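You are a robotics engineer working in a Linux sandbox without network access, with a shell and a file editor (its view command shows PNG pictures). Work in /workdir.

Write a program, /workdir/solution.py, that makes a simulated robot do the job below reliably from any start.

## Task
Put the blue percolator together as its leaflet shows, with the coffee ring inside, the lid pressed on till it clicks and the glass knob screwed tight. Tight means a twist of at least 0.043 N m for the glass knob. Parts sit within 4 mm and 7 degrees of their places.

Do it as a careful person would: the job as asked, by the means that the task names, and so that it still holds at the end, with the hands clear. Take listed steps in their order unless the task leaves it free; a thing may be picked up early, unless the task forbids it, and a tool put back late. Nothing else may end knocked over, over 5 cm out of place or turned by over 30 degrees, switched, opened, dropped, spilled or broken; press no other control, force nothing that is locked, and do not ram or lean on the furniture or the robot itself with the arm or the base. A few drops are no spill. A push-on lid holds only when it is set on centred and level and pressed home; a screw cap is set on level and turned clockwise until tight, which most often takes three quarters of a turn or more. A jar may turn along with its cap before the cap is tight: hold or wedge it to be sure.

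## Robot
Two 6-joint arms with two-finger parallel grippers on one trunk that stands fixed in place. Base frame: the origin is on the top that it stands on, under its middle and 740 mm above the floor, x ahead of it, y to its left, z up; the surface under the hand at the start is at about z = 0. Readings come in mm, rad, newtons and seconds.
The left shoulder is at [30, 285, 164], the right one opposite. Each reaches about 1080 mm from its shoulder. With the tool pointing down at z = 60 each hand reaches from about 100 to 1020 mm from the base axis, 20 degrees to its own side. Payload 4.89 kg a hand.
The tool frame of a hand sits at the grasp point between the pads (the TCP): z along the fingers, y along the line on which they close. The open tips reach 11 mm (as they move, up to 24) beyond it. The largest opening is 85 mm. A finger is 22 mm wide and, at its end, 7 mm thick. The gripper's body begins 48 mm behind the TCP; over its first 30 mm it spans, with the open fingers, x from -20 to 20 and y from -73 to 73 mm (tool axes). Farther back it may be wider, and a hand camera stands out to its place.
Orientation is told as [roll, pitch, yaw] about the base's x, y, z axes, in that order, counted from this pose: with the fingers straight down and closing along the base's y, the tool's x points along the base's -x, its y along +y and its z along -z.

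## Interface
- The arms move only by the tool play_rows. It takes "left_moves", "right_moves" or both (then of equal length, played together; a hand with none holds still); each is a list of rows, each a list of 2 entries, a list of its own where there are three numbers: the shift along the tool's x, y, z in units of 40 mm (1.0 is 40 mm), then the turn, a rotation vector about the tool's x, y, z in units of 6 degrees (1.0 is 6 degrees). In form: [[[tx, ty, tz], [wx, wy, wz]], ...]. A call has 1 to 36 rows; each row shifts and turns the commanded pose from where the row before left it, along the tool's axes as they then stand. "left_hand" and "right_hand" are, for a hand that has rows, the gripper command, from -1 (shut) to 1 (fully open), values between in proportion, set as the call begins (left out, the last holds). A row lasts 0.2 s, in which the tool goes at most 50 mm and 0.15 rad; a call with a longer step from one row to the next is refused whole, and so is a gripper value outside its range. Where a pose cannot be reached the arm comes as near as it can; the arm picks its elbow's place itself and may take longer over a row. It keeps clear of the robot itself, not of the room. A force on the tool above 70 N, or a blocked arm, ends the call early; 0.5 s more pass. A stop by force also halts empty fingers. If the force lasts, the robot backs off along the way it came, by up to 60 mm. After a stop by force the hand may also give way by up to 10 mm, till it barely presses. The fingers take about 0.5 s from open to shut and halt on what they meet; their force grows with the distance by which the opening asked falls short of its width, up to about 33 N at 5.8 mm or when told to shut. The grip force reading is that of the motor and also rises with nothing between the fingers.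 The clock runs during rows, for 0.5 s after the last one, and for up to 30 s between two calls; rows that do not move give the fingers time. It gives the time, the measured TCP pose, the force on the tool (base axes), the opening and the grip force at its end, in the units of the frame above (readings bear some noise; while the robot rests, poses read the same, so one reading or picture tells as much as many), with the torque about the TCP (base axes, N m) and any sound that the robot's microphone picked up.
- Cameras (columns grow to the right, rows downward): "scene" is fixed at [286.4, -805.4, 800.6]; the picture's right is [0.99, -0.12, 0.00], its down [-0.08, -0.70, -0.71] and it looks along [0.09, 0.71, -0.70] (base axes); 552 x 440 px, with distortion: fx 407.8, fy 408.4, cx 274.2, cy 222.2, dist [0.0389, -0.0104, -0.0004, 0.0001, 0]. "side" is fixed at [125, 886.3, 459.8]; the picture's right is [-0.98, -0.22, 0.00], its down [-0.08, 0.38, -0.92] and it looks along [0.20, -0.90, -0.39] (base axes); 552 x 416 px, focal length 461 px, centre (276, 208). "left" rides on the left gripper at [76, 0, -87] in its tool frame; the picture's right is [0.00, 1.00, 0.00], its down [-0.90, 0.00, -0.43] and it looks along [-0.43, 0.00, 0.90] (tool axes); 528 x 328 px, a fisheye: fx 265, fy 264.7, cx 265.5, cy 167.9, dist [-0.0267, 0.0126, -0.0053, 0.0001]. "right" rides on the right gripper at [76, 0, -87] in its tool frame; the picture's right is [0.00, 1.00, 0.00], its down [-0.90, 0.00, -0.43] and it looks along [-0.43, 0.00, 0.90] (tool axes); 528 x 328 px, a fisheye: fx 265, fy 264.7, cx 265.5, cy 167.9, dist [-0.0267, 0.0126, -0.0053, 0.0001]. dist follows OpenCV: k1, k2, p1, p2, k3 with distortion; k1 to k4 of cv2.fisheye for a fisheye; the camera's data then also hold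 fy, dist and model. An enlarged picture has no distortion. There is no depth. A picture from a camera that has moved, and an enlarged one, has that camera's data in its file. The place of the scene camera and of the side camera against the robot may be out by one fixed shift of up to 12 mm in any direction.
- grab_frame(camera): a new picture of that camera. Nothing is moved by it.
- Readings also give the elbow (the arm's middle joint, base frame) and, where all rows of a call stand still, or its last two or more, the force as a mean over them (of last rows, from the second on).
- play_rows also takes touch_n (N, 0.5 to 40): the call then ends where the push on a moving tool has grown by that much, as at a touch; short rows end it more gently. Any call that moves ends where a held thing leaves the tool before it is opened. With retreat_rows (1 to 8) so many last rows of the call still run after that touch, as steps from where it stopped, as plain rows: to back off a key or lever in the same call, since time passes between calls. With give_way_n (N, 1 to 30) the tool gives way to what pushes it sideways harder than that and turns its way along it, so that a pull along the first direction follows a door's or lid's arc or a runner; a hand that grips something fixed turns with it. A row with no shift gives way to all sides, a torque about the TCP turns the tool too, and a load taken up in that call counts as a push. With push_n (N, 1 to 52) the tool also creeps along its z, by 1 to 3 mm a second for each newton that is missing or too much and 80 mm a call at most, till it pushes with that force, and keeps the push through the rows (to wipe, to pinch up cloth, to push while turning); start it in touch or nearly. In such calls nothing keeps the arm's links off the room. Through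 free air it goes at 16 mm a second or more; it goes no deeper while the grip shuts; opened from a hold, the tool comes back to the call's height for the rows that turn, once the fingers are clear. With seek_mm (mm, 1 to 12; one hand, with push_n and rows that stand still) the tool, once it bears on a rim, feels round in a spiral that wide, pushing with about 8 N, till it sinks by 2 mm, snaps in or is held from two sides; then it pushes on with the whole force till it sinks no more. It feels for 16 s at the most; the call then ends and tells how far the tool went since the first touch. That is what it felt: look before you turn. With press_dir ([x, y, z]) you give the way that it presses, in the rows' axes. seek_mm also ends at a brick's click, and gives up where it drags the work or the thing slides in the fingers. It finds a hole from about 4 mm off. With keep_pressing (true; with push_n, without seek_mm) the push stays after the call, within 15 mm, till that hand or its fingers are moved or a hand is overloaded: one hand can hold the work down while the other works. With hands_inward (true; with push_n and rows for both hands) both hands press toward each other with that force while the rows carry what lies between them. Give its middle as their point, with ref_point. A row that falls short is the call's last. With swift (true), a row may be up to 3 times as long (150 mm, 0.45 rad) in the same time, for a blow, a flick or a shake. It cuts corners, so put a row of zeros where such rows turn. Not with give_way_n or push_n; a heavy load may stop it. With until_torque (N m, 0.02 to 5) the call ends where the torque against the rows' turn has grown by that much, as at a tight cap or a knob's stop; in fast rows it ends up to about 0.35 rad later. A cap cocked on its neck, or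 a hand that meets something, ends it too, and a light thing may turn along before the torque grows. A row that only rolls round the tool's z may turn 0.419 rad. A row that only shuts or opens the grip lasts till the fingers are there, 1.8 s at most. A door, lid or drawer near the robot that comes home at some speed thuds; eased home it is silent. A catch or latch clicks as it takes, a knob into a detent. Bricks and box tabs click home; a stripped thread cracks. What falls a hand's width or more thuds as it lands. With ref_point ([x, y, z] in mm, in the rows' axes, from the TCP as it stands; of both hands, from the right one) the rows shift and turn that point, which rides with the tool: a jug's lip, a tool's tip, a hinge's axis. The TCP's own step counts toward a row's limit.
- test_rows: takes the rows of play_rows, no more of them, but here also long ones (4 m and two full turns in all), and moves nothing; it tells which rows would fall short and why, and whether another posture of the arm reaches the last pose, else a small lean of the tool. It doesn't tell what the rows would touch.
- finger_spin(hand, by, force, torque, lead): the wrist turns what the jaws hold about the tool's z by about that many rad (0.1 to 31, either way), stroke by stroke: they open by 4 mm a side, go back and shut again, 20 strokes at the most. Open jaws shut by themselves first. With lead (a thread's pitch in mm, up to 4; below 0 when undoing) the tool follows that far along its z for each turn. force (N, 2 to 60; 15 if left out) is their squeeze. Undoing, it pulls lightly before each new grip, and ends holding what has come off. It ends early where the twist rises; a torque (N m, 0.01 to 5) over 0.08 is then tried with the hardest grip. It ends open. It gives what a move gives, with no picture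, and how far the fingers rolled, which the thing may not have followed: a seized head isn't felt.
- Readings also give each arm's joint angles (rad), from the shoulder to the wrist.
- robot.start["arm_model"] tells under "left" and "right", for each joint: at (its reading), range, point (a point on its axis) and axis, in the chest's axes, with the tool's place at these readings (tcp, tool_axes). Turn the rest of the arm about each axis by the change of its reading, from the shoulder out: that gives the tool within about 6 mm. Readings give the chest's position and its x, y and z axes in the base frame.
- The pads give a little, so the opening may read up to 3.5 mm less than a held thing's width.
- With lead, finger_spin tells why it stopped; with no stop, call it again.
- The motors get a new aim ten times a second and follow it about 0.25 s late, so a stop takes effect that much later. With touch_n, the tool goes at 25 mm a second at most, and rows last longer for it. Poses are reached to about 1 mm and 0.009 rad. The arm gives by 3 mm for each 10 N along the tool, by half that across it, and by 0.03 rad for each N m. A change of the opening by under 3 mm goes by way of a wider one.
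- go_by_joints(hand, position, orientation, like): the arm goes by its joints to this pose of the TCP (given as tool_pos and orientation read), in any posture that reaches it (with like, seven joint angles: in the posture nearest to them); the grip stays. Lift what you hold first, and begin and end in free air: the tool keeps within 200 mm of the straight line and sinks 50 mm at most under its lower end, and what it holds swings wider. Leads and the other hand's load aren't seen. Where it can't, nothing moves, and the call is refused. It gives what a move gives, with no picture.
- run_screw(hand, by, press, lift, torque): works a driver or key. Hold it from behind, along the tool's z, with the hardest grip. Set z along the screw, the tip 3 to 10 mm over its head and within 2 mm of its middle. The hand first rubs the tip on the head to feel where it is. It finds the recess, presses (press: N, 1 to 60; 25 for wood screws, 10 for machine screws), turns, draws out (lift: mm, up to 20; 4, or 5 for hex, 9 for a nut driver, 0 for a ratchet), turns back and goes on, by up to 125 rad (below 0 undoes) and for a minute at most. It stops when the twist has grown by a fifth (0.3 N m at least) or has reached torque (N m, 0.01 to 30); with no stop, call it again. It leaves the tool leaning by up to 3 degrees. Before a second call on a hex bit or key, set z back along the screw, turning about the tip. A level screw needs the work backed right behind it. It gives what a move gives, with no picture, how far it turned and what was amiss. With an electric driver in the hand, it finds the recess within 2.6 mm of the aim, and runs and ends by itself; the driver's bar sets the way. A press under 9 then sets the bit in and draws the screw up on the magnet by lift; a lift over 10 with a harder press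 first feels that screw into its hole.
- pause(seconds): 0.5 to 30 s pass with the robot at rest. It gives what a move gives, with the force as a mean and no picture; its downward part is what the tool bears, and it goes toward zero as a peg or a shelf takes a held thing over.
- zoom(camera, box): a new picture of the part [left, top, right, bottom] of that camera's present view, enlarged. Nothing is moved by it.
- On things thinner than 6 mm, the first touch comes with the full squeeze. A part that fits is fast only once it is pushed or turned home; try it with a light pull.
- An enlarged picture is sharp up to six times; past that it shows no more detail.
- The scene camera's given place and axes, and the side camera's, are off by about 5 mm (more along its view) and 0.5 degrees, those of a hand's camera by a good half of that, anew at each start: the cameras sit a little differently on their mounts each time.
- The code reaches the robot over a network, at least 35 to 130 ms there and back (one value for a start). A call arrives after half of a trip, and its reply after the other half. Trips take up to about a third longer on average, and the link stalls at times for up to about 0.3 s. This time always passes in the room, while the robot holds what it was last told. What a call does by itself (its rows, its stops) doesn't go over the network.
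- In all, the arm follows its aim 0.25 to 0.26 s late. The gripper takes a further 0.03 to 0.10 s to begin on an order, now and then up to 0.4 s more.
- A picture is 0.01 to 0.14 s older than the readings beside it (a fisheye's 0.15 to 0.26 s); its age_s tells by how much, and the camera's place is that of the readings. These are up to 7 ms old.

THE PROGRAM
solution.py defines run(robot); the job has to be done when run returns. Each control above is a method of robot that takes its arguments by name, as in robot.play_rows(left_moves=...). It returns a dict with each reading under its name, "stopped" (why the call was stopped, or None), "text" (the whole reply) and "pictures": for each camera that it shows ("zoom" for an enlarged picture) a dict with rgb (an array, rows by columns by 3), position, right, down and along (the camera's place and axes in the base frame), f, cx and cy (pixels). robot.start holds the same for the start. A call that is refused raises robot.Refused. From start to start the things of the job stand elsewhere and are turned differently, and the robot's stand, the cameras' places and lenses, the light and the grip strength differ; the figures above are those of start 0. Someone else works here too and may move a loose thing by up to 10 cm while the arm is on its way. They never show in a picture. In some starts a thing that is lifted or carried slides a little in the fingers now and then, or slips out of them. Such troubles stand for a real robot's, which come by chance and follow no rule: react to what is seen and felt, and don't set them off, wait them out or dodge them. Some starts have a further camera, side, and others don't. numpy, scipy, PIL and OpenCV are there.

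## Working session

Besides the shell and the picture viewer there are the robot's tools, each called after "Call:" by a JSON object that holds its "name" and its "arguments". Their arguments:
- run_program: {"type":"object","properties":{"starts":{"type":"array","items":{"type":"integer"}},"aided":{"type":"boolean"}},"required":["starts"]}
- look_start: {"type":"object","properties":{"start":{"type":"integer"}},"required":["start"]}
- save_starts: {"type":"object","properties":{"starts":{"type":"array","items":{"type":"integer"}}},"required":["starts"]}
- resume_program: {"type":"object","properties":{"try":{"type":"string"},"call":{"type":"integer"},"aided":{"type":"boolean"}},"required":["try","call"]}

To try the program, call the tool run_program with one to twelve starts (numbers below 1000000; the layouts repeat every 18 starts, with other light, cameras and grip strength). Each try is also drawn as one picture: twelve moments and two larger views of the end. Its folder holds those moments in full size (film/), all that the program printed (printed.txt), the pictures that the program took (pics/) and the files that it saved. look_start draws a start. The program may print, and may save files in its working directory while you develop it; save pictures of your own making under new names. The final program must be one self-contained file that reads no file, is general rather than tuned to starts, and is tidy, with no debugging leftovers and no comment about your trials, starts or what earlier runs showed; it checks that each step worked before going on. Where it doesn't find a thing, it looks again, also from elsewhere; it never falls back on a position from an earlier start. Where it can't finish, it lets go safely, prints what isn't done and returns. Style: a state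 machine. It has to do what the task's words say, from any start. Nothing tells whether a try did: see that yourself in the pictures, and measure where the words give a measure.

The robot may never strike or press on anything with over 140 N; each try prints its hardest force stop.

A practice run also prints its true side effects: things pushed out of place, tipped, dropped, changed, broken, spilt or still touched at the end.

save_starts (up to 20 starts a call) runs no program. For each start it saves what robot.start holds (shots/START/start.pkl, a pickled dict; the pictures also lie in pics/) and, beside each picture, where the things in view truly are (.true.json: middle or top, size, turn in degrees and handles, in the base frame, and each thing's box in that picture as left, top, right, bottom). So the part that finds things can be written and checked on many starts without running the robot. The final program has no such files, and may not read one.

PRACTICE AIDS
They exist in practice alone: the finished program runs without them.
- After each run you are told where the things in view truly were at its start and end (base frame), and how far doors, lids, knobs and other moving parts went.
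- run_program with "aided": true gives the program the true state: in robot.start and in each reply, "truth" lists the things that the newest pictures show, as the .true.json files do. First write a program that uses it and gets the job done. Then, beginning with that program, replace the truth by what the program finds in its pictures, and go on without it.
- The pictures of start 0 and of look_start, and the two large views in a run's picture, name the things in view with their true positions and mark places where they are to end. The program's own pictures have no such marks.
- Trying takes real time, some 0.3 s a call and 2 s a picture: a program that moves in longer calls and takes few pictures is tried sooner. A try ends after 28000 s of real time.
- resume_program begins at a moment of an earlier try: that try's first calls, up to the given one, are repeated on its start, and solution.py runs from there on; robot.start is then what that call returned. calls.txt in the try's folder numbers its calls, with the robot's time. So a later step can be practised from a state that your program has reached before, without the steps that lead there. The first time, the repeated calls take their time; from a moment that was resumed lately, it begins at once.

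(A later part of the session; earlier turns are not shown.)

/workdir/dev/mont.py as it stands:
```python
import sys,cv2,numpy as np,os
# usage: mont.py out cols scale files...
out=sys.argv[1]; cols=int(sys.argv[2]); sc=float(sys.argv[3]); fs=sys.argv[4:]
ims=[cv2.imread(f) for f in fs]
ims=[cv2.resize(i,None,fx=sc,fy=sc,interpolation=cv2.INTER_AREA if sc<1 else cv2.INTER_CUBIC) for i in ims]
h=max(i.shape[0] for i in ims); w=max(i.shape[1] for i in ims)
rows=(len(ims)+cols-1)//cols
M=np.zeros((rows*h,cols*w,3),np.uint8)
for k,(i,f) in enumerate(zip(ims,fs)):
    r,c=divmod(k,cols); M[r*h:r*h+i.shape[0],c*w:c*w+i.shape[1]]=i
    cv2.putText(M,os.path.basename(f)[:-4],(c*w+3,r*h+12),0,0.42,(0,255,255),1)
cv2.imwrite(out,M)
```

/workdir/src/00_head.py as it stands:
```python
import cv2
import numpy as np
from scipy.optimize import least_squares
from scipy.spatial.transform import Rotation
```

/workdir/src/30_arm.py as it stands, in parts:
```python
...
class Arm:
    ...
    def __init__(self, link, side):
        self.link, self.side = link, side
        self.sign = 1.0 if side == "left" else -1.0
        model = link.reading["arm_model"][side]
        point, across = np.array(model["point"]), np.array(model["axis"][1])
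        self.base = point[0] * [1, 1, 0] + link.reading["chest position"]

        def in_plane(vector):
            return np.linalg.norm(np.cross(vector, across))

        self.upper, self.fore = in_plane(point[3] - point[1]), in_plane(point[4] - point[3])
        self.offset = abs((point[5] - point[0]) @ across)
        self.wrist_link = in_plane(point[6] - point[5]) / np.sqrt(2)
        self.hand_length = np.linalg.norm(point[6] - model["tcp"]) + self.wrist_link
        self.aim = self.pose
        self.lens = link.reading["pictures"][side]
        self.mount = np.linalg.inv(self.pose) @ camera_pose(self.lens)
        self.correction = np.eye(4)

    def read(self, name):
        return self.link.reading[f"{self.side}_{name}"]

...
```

```bash
cd /workdir; python3 - <<'EOF'
s=open('src/30_arm.py').read()
s=s.replace('''        self.wrist_link = in_plane(point[6] - point[5]) / np.sqrt(2)
        self.hand_length = np.linalg.norm(point[6] - model["tcp"]) + self.wrist_link
''','''        self.wrist_link = abs((point[6] - point[5]) @ model["axis"][5])
        self.hand_length = abs((point[5] - model["tcp"]) @ model["axis"][6])
''')
open('src/30_arm.py','w').write(s)
EOF
cat src/00_head.py src/10_geom.py src/20_view.py src/30_arm.py dev/collect.py > solution.py
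```

```text
(no output)
```

Call:
{"name": "run_program", "arguments": {"starts": [7,12], "aided": true}}

```text
start 7: the program ran to its end; ended at 93 s after 72 calls; force stops 0; side effects: none; picture: runs/015_start7/film.png
truly, at the start (base frame, mm): enamel percolator pot middle [306.0, -114.0, 73.0], turned -9.0 degrees; pump stem middle [104.0, 106.0, 80.0], turned -99.0 degrees; basket spring middle [312.0, 0.0, 8.0], turned 58.0 degrees; coffee basket middle [93.0, 248.0, 23.0], turned -105.0 degrees; coffee filter ring middle [279.0, 83.0, 13.0], turned 138.0 degrees; spreader plate middle [-22.0, -243.0, 9.0], turned -54.0 degrees; percolator lid middle [218.0, -448.0, 18.0], turned -63.0 degrees; glass knob middle [200.0, -289.0, 18.0], turned -99.0 degrees; percolator leaflet middle [534.0, -101.0, 133.0], turned -87.0 degrees
truly, at the end (base frame, mm): enamel percolator pot middle [306.0, -114.0, 73.0], turned -9.0 degrees; pump stem middle [104.0, 106.0, 80.0], turned -99.0 degrees; basket spring middle [312.0, 0.0, 8.0], turned 58.0 degrees; coffee basket middle [93.0, 248.0, 23.0], turned -105.0 degrees; coffee filter ring middle [279.0, 83.0, 13.0], turned 138.0 degrees; spreader plate middle [-22.0, -243.0, 9.0], turned -54.0 degrees; percolator lid middle [218.0, -448.0, 18.0], turned -63.0 degrees; glass knob middle [200.0, -289.0, 18.0], turned -99.0 degrees; red knob middle [255.0, 760.0, 14.0], turned -40.0 degrees; burner cap middle [340.0, 760.0, 8.0], turned -90.0 degrees
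[(np.float64(425.02885935628433), np.float64(391.9445282084888), np.float64(134.0063), np.float64(99.97606000000006), np.float64(242.01365000000004), array([ 60.2, 420.2, 164. ])), (np.float64(425.0628873426444), np.float64(392.012859851831), np.float64(134.00917), np.float64(100.04475999999995), np.float64(241.98333999999997), array([  60.2, -419.8,  164. ]))]

start 12: the program ran to its end; ended at 85 s after 72 calls; force stops 0; side effects: none; picture: runs/015_start12/film.png
truly, at the start (base frame, mm): enamel percolator pot middle [339.0, -77.0, 73.0], turned 99.0 degrees; pump stem middle [199.0, 155.0, 80.0], turned 147.0 degrees; basket spring middle [452.0, 189.0, 8.0], turned 9.0 degrees; coffee basket middle [365.0, 106.0, 23.0], turned 103.0 degrees; coffee filter ring middle [311.0, 397.0, 13.0], turned 154.0 degrees; spreader plate middle [158.0, -6.0, 9.0], turned -128.0 degrees; percolator lid middle [372.0, -270.0, 18.0], turned -11.0 degrees; glass knob middle [117.0, -312.0, 18.0], turned 62.0 degrees; percolator leaflet middle [649.0, -25.0, 133.0], turned -90.0 degrees
truly, at the end (base frame, mm): enamel percolator pot middle [339.0, -77.0, 73.0], turned 99.0 degrees; pump stem middle [199.0, 155.0, 80.0], turned 147.0 degrees; basket spring middle [452.0, 189.0, 8.0], turned 9.0 degrees; coffee basket middle [365.0, 106.0, 23.0], turned 103.0 degrees; coffee filter ring middle [311.0, 397.0, 13.0], turned 154.0 degrees; spreader plate middle [158.0, -6.0, 9.0], turned -128.0 degrees; percolator lid middle [372.0, -270.0, 18.0], turned -11.0 degrees; glass knob middle [117.0, -312.0, 18.0], turned 62.0 degrees; red knob middle [270.0, 760.0, 14.0], turned -155.0 degrees; red knob middle [355.0, 760.0, 14.0], turned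 -40.0 degrees
[(np.float64(425.0519934996306), np.float64(391.993611369686), np.float64(133.97036000000003), np.float64(100.00184), np.float64(242.10004000000004), array([ 60.1, 419.9, 164. ])), (np.float64(425.0078805953344), np.float64(392.03047379417774), np.float64(134.01086), np.float64(99.95003999999997), np.float64(242.0), array([  60.1, -420.1,  164. ]))]
```

```bash
cd /workdir; cat runs/015*/printed.txt | cut -c1-250; python3 dev/mont.py tmp/m.png 4 0.9 $(ls runs/015*/pics/*left.png runs/015*/pics/*right.png | grep -v 000_);  python3 dev/mont.py tmp/m2.png 6 0.5 $(ls runs/015*/pics/*zoom.png)
```

```text
[(np.float64(425.0519934996306), np.float64(391.993611369686), np.float64(133.97036000000003), np.float64(100.00184), np.float64(242.10004000000004), array([ 60.1, 419.9, 164. ])), (np.float64(425.0078805953344), np.float64(392.03047379417774), np.fl
[(np.float64(425.02885935628433), np.float64(391.9445282084888), np.float64(134.0063), np.float64(99.97606000000006), np.float64(242.01365000000004), array([ 60.2, 420.2, 164. ])), (np.float64(425.0628873426444), np.float64(392.012859851831), np.floa
```

View /workdir/tmp/m.png

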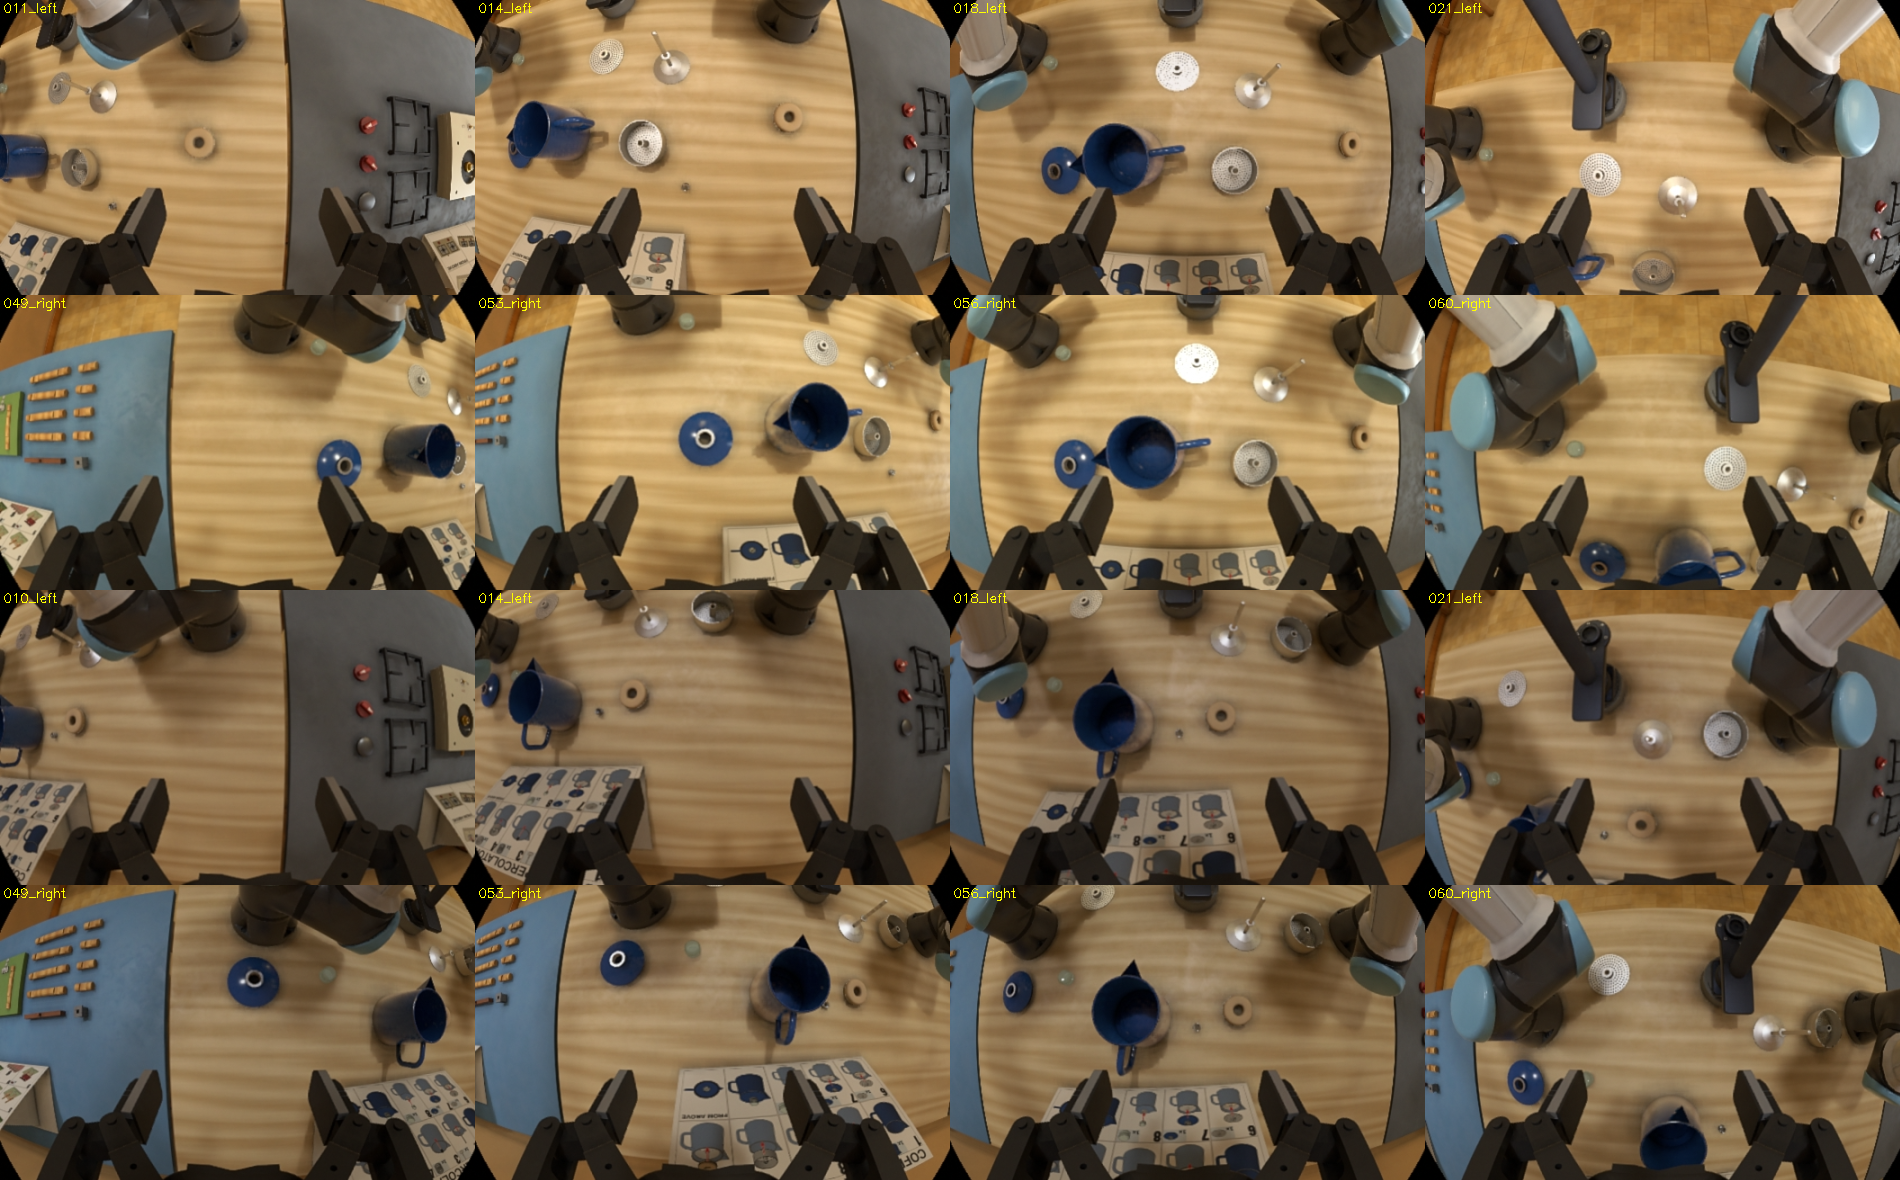

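View /workdir/tmp/m2.png

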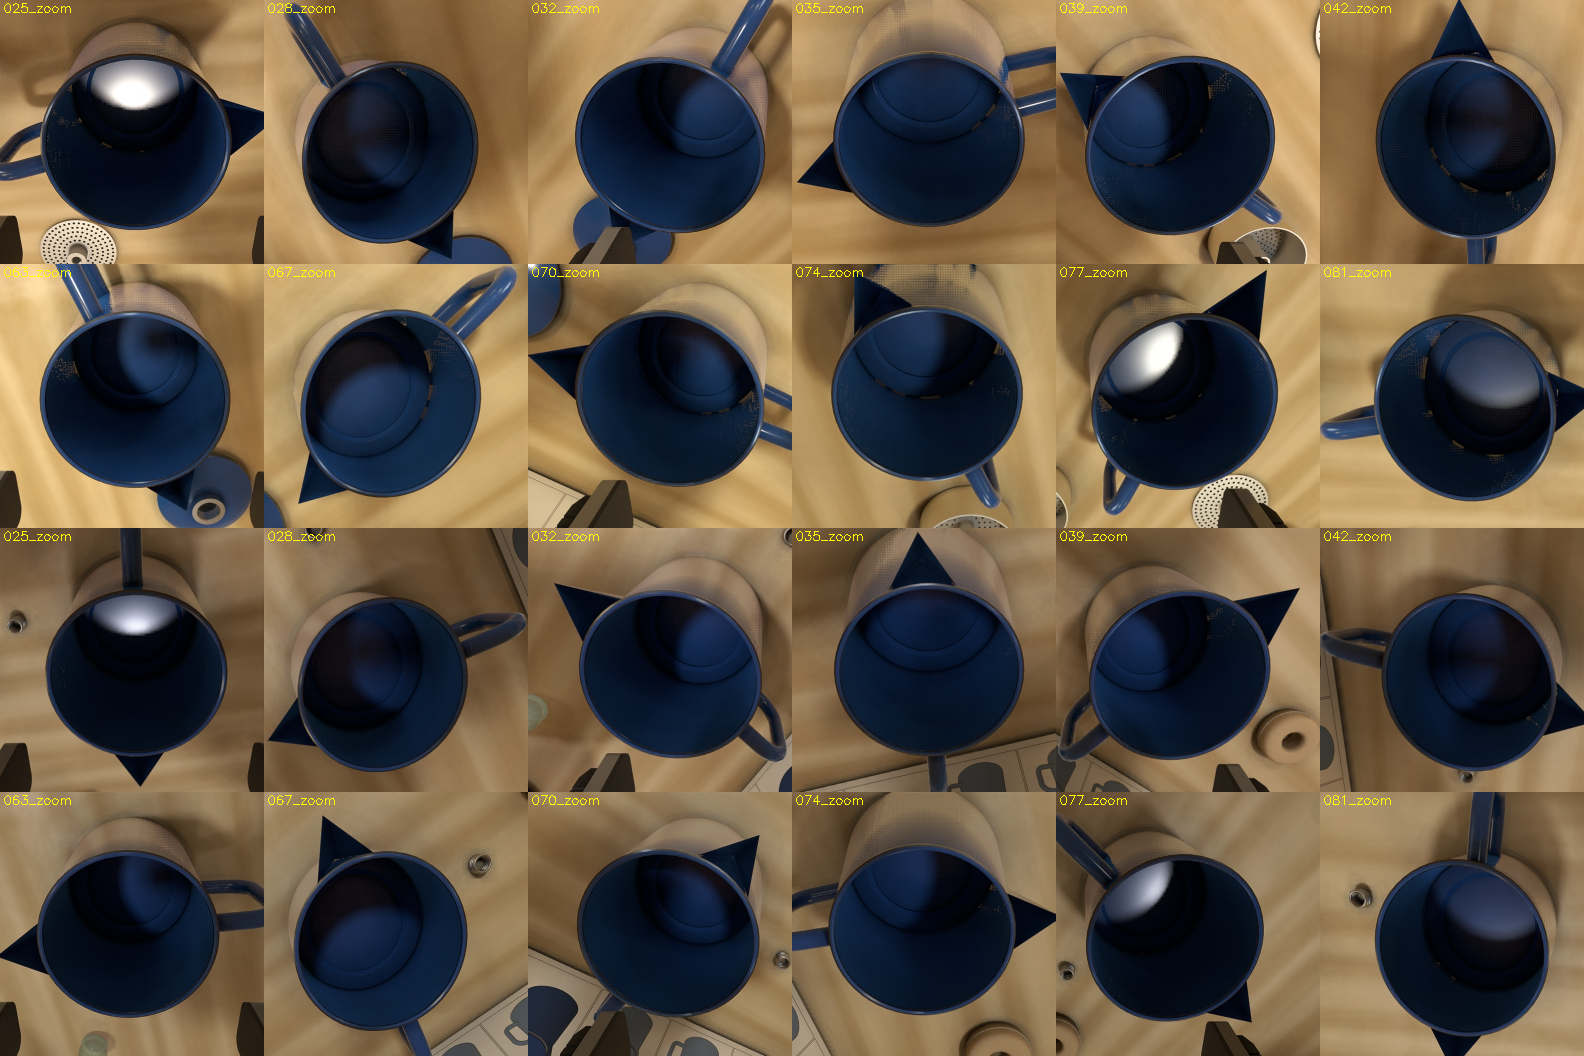

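```bash
cd /workdir && ls && wc -l src/* dev/* && ls runs
```

```text
dev
pics
runs
shots
solution.py
src
start0
tmp
    5 src/00_head.py
   89 src/10_geom.py
   26 src/20_view.py
  188 src/30_arm.py
   37 dev/arm.py
   66 dev/base.py
   31 dev/collect.py
   29 dev/h1.py
   12 dev/mont.py
   12 dev/util.py
  495 total
002_start3
003_start3
004_start0
005_start0
006_start0
007_start0
008_start0
009_start0
010_start0
011_start0
012_start0
013_start0
014_start0
015_start12
015_start7
```

```bash
cd /workdir && cat src/00_head.py src/10_geom.py src/20_view.py src/30_arm.py dev/collect.py
```

```text
import cv2
import numpy as np
from scipy.optimize import least_squares
from scipy.spatial.transform import Rotation

# ---------------------------------------------------------------- geometry

UP = np.array([0.0, 0.0, 1.0])
FINGERS_DOWN = np.diag([-1.0, 1.0, -1.0])


def frame(position, axes=np.eye(3)):
    """A pose as a 4 x 4 matrix."""
    pose = np.eye(4)
    pose[:3, :3], pose[:3, 3] = axes, position
    return pose


def turn(vector):
    return Rotation.from_rotvec(vector).as_matrix()


def turn_vector(axes):
    return Rotation.from_matrix(axes).as_rotvec()


def shifted(pose, shift):
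    return frame(pose[:3, 3] + shift, pose[:3, :3])


def carried(pose, points):
    return np.asarray(points, float) @ pose[:3, :3].T + pose[:3, 3]


def unit(vectors):
    return vectors / (np.linalg.norm(vectors, axis=-1, keepdims=True) + 1e-9)


def wrap(angle):
    return (angle + np.pi) % (2 * np.pi) - np.pi


def hand_axes(yaw, lean=0.0):
    """Fingers down, turned by yaw, then leant about the line on which they close."""
    return turn(UP * yaw) @ FINGERS_DOWN @ turn([0.0, lean, 0.0])


def yaw_of(pose):
    return np.arctan2(-pose[0, 1], pose[1, 1])


def tilt_of(pose):
    return np.arccos(np.clip(pose[2, 2], -1, 1))


def between(a, b, share):
    swing = turn_vector(a[:3, :3].T @ b[:3, :3])
    return frame(a[:3, 3] + share * (b[:3, 3] - a[:3, 3]), a[:3, :3] @ turn(share * swing))


def gap_to_rod(points, a, b):
    """Distance of points from the segment a-b."""
    along = b - a
    share = np.clip((points - a) @ along / (along @ along + 1e-9), 0, 1)
    return np.linalg.norm(points - a - share[..., None] * along, axis=-1)


def fingertip(opening):
    """How far the fingertips reach beyond the TCP."""
    return np.sqrt(57.0 ** 2 - (opening / 2 - 6.2) ** 2) - 33.0


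def hand_blocks(opening):
    """The gripper as convex blocks of eight corners each, in the tool frame."""
    def block(half_x, outline, x=0.0):
        return [(x + side * half_x, y, z) for side in (-1, 1) for y, z in outline]

    def box(half_x, y0, y1, z0, z1, x=0.0):
        return block(half_x, [(y0, z0), (y1, z0), (y1, z1), (y0, z1)], x)

    pad, tip = opening / 2, fingertip(opening)
    knuckle = np.interp(opening, [0, 85], [64, 73]), np.interp(opening, [0, 85], [-62, -90])
    finger = np.array([
        box(11, pad, pad + 7, tip - 38, tip),
        box(11, pad + 6, pad + 14, tip - 42, tip - 6),
        block(13.5, [(pad, tip - 39), (pad + 14, tip - 38), (pad + 32, tip - 46), (pad + 28, tip - 58)]),
        block(8, [(pad + 20, tip - 50), (pad + 32, tip - 48), knuckle, (knuckle[0] - 12, knuckle[1] - 8)]),
        block(19, [(pad, tip - 46), (pad + 14, tip - 48), (20, -80), (5, -80)])])
    body = np.array([
        block(13, [(-20, -48), (20, -48), (43, -80), (-43, -80)]),
        box(13, -62, 62, -102, -78),
        box(32, -38, 38, -150, -102),
        box(12, -14, 14, -125, -82, x=-43)])
    return np.concatenate([finger, finger * [1, -1, 1], body])
# ---------------------------------------------------------------- pictures

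def camera_pose(picture):
    axes = np.array([picture["right"], picture["down"], picture["along"]], float).T
    return frame(picture["position"], Rotation.from_matrix(axes).as_matrix())


class View:
    """A picture with its camera, and the hand's state when it was taken."""

    def __init__(self, picture, correction=np.eye(4), tool=None, opening=85.0):
        self.picture, self.tool, self.opening = picture, tool, opening
        self.given = camera_pose(picture)
        self.pose = self.given @ correction
        self.size = np.array(picture["rgb"].shape[1::-1])

    def project(self, points):
        x, y, z = np.moveaxis((np.asarray(points, float) - self.pose[:3, 3]) @ self.pose[:3, :3], -1, 0)
        lens = self.picture
        if lens.get("model") == "fisheye":
            side = np.hypot(x, y) + 1e-9
            angle = np.minimum(np.arctan2(side, z), 1.4)
            scale = angle * np.polyval([*lens["dist"][::-1], 1.0], angle ** 2) / side
        else:
            scale = 1 / np.maximum(z, 1.0)
        return np.stack([lens["cx"] + lens["f"] * x * scale, lens["cy"] + lens.get("fy", lens["f"]) * y * scale], -1)
# -------------------------------------------------------------------- arms

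STILL = [[0.0, 0.0, 0.0], [0.0, 0.0, 0.0]]
ROW_MM, ROW_RAD, MOST_ROWS = 40.0, np.radians(6), 36


class Arm:
    """One arm: its readings, its kinematics, its moves and its camera."""

    def __init__(self, link, side):
        self.link, self.side = link, side
        self.sign = 1.0 if side == "left" else -1.0
        model = link.reading["arm_model"][side]
        point, across = np.array(model["point"]), np.array(model["axis"][1])
        self.base = point[0] * [1, 1, 0] + link.reading["chest position"]

        def in_plane(vector):
            return np.linalg.norm(np.cross(vector, across))

        self.upper, self.fore = in_plane(point[3] - point[1]), in_plane(point[4] - point[3])
        self.offset = abs((point[5] - point[0]) @ across)
        self.wrist_link = abs((point[6] - point[5]) @ model["axis"][5])
        self.hand_length = abs((point[5] - model["tcp"]) @ model["axis"][6])
        self.aim = self.pose
        self.lens = link.reading["pictures"][side]
        self.mount = np.linalg.inv(self.pose) @ camera_pose(self.lens)
        self.correction = np.eye(4)

    def read(self, name):
        return self.link.reading[f"{self.side}_{name}"]

    @property
    def pose(self):
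        return frame(self.read("tool_pos"), Rotation.from_euler("xyz", self.read("orientation")).as_matrix() @ FINGERS_DOWN)

    @property
    def opening(self):
        return float(self.read("gripper_width"))

    # Kinematics, for the posture with the elbow up.

    def wrist(self, pose):
        return pose[:3, 3] - self.hand_length * pose[:3, 2]

    def heading(self, pose):
        """The direction of the plane in which the arm folds."""
        x, y, _ = self.wrist(pose) - self.base
        return np.arctan2(y, x) + self.sign * np.arcsin(min(1.0, self.offset / np.hypot(x, y)))

    def roll(self, pose):
        """About the angle of the last joint."""
        return wrap(yaw_of(pose) - self.heading(pose))

    def links(self, pose):
        """The arm as rods (end, end, radius) from the foot to the hand, or None if it can't take this pose."""
        wrist, heading = self.wrist(pose), self.heading(pose)
        if np.hypot(*(wrist - self.base)[:2]) < self.offset + 35:
            return None
        ahead = np.array([np.cos(heading), np.sin(heading), 0.0])
        inward = self.sign * np.cross(ahead, UP)
        bend = self.sign * np.cross(inward, pose[:3, 2])
        if np.linalg.norm(bend) < 0.4:
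            return None
        bend = unit(bend)
        corner = wrist - self.wrist_link * bend
        out, height = (corner - self.base) @ ahead, corner[2] - self.base[2]
        span = np.hypot(out, height)
        if not 150 < span < self.upper + self.fore - 25:
            return None
        rise = np.arctan2(height, out) + np.arccos((span ** 2 + self.upper ** 2 - self.fore ** 2) / (2 * span * self.upper))
        elbow = self.base + self.upper * (np.cos(rise) * ahead + np.sin(rise) * UP)
        side = self.offset * inward
        return [(self.base * [1, 1, 0], self.base + 10 * UP, 66.0),
                (self.base, self.base + 1.1 * side, 62.0),
                (self.base + side, elbow + side, 50.0),
                (elbow + 1.1 * side, elbow, 62.0),
                (elbow, corner - side, 42.0),
                (corner - 1.1 * side, corner, 42.0),
                (corner, wrist + 15 * bend, 42.0),
                (wrist - 15 * pose[:3, 2], wrist + 90 * pose[:3, 2], 42.0)]

    # Paths are lists of poses, one for each row.

    @staticmethod
    def line(start, goal, step=30.0):
        swing = np.linalg.norm(turn_vector(start[:3, :3].T @ goal[:3, :3]))
        count = int(max(1, np.ceil(np.linalg.norm(goal[:3, 3] - start[:3, 3]) / step), np.ceil(swing / 0.13)))
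        return [between(start, goal, (k + 1) / count) for k in range(count)]

    def sweep(self, start, goal):
        """A path that swings the wrist round the arm's foot and keeps the last joint within its range."""
        def polar(pose):
            x, y, z = self.wrist(pose) - self.base
            return np.array([np.hypot(x, y), np.arctan2(y, x), z, self.heading(pose) + self.roll(pose)])

        ends = polar(start), polar(goal)
        leans = [frame(np.zeros(3), turn(-UP * end[3]) @ pose[:3, :3]) for end, pose in zip(ends, (start, goal))]

        def at(share):
            radius, angle, z, yaw = ends[0] + share * (ends[1] - ends[0])
            axes = turn(UP * yaw) @ between(*leans, share)[:3, :3]
            wrist = self.base + [radius * np.cos(angle), radius * np.sin(angle), z]
            return frame(wrist + self.hand_length * axes[:, 2], axes)

        probes = [at(share) for share in np.linspace(0, 1, 9)]
        pace = max(max(np.linalg.norm(b[:3, 3] - a[:3, 3]) / 40, np.linalg.norm(turn_vector(a[:3, :3].T @ b[:3, :3])) / 0.14)
                   for a, b in zip(probes, probes[1:]))
        count = int(np.ceil(8 * pace)) + 1
        return [at((k + 1) / count) for k in range(count)]

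    def rows(self, path):
        rows, last = [], self.aim
        for pose in path:
            step = np.linalg.inv(last) @ pose
            rows.append([(step[:3, 3] / ROW_MM).tolist(), (turn_vector(step[:3, :3]) / ROW_RAD).tolist()])
            last = pose
        return rows

    def reaches(self, path):
        """Whether the robot says that it can follow this path."""
        path = path[::-1][::int(np.ceil(len(path) / 12))][::-1]
        return "fall short" not in self.link.call("test_rows", **{f"{self.side}_moves": self.rows(path)})["text"]

    # Moves return why they were stopped, or None.

    def follow(self, path, opening=None, rest=0, **options):
        path = list(path) + [path[-1] if path else self.aim] * rest
        if opening is not None:
            options[f"{self.side}_hand"] = float(np.clip(opening / 42.5 - 1, -1, 1))
        for first in range(0, len(path), MOST_ROWS):
            piece = path[first:first + MOST_ROWS]
            reply = self.link.call("play_rows", **{f"{self.side}_moves": self.rows(piece)}, **options)
            short = np.linalg.norm(self.pose[:3, 3] - piece[-1][:3, 3]) > 14
            if reply["stopped"] or (short and "push_n" not in options):
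                self.aim = self.pose
                return reply["stopped"] or "the arm fell short"
            self.aim = shifted(piece[-1], UP * (self.pose[2, 3] - piece[-1][2, 3]) * ("push_n" in options))
        return None

    def move(self, goal, step=30.0, **options):
        return self.follow(self.line(self.aim, goal, step), **options)

    def grip(self, opening):
        return self.follow([], opening, rest=4)

    def settle(self, goal, within=0.6, **options):
        """Go to a pose, and trim it until the readings agree."""
        stopped = self.move(goal, 12.0, **options)
        for _ in range(6):
            error = goal[:3, 3] - self.pose[:3, 3]
            swing = turn_vector(goal[:3, :3] @ self.pose[:3, :3].T)
            if stopped or (np.hypot(*error[:2]) < within and abs(error[2]) < 1.2 and np.linalg.norm(swing) < 0.007):
                break
            swing *= np.linalg.norm(swing) > 0.004
            self.aim = frame(goal[:3, 3] - 0.7 * error, turn(-0.7 * swing) @ goal[:3, :3])
            stopped = self.move(goal, **options)
        return stopped

    # Pictures.

    def picture(self):
        picture = self.link.call("grab_frame", camera=self.side)["pictures"][self.side]
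        return View(picture, self.correction, self.pose, self.opening)

    def close_up(self, points):
        """An enlarged picture of the part of the view that holds these points, or None if they are out of sight."""
        view = View(self.lens)
        view.pose = self.pose @ self.mount
        pixels = view.project(points)
        low, high = np.maximum(pixels.min(0) - 6, 0), np.minimum(pixels.max(0) + 6, view.size)
        if min(high - low) < 12:
            return None
        reply = self.link.call("zoom", camera=self.side, box=[int(v) for v in (*low, *high)])
        return View(reply["pictures"]["zoom"], self.correction, self.pose, self.opening)


class Link:
    """The robot, with its newest readings and the sounds heard so far."""

    def __init__(self, robot):
        self.robot, self.reading, self.sounds = robot, dict(robot.start), []

    def call(self, name, **arguments):
        reply = getattr(self.robot, name)(**arguments)
        self.reading.update({key: value for key, value in reply.items() if key != "pictures"})
        if reply.get("heard"):
            self.sounds.append(str(reply["heard"]))
        return reply
import pickle
def run(robot):
    link=Link(robot); arms=[Arm(link,'left'),Arm(link,'right')]
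    T={t['name']:t for t in robot.start['truth']}
    data=dict(survey=[],calib=[],close=[])
    def note():
        for t in link.reading.get('truth',[]): T[t['name']]=t
        return dict(T)
    def pack(a,v): return dict(side=a.side,picture=v.picture,tool=v.tool,opening=v.opening,truth=note())
    def park(a): return frame([300,a.sign*560,400],hand_axes(a.sign*0.6))
    def go(a,g,**k):
        p=a.sweep(a.aim,g)
        if not a.reaches(p): print('cannot',a.side,g[:3,3].round(),link.reading['text'][:150]); return False
        s=a.follow(p,rest=2,**k)
        if s: print('stopped',s)
        return True
    for a in arms: a.move(shifted(a.aim,UP*(400-a.aim[2,3])))
    for a in arms: go(a,park(a))
    print([(a.upper,a.fore,a.offset,a.wrist_link,a.hand_length,a.base) for a in arms])
    for a in arms:
        for x,y in ((330,480),(380,250),(330,20),(110,130)):
            R=hand_axes(0,0.445); g=frame(np.array([x,a.sign*y,480])-R@a.mount[:3,3],R)
            if go(a,g): data['survey'].append(pack(a,a.picture()))
        t=T['enamel percolator pot']; y=np.radians(t['yaw']); pot=np.array([t['centre'][0]-13.5*np.cos(y),t['centre'][1]-13.5*np.sin(y),145])
        ring=np.array([[65*np.cos(u),65*np.sin(u),0] for u in np.linspace(0,6.28,12)])+pot
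        hd=a.heading(frame(pot,hand_axes(0)))
        for roll,off in ((-2.4,(0,0,85)),(-1.2,(35,50,190)),(0,(0,-45,95)),(0.7,(-50,0,190)),(1.6,(10,45,90)),(2.6,(30,-50,180))):
            R=hand_axes(hd+roll); g=frame(pot-R@np.array(off,float),R)
            if go(a,g): data['calib'].append(pack(a,a.close_up(ring)))
        a.move(shifted(a.aim,UP*(400-a.aim[2,3]))); go(a,park(a))
    pickle.dump(data,open('data.pkl','wb'))
```

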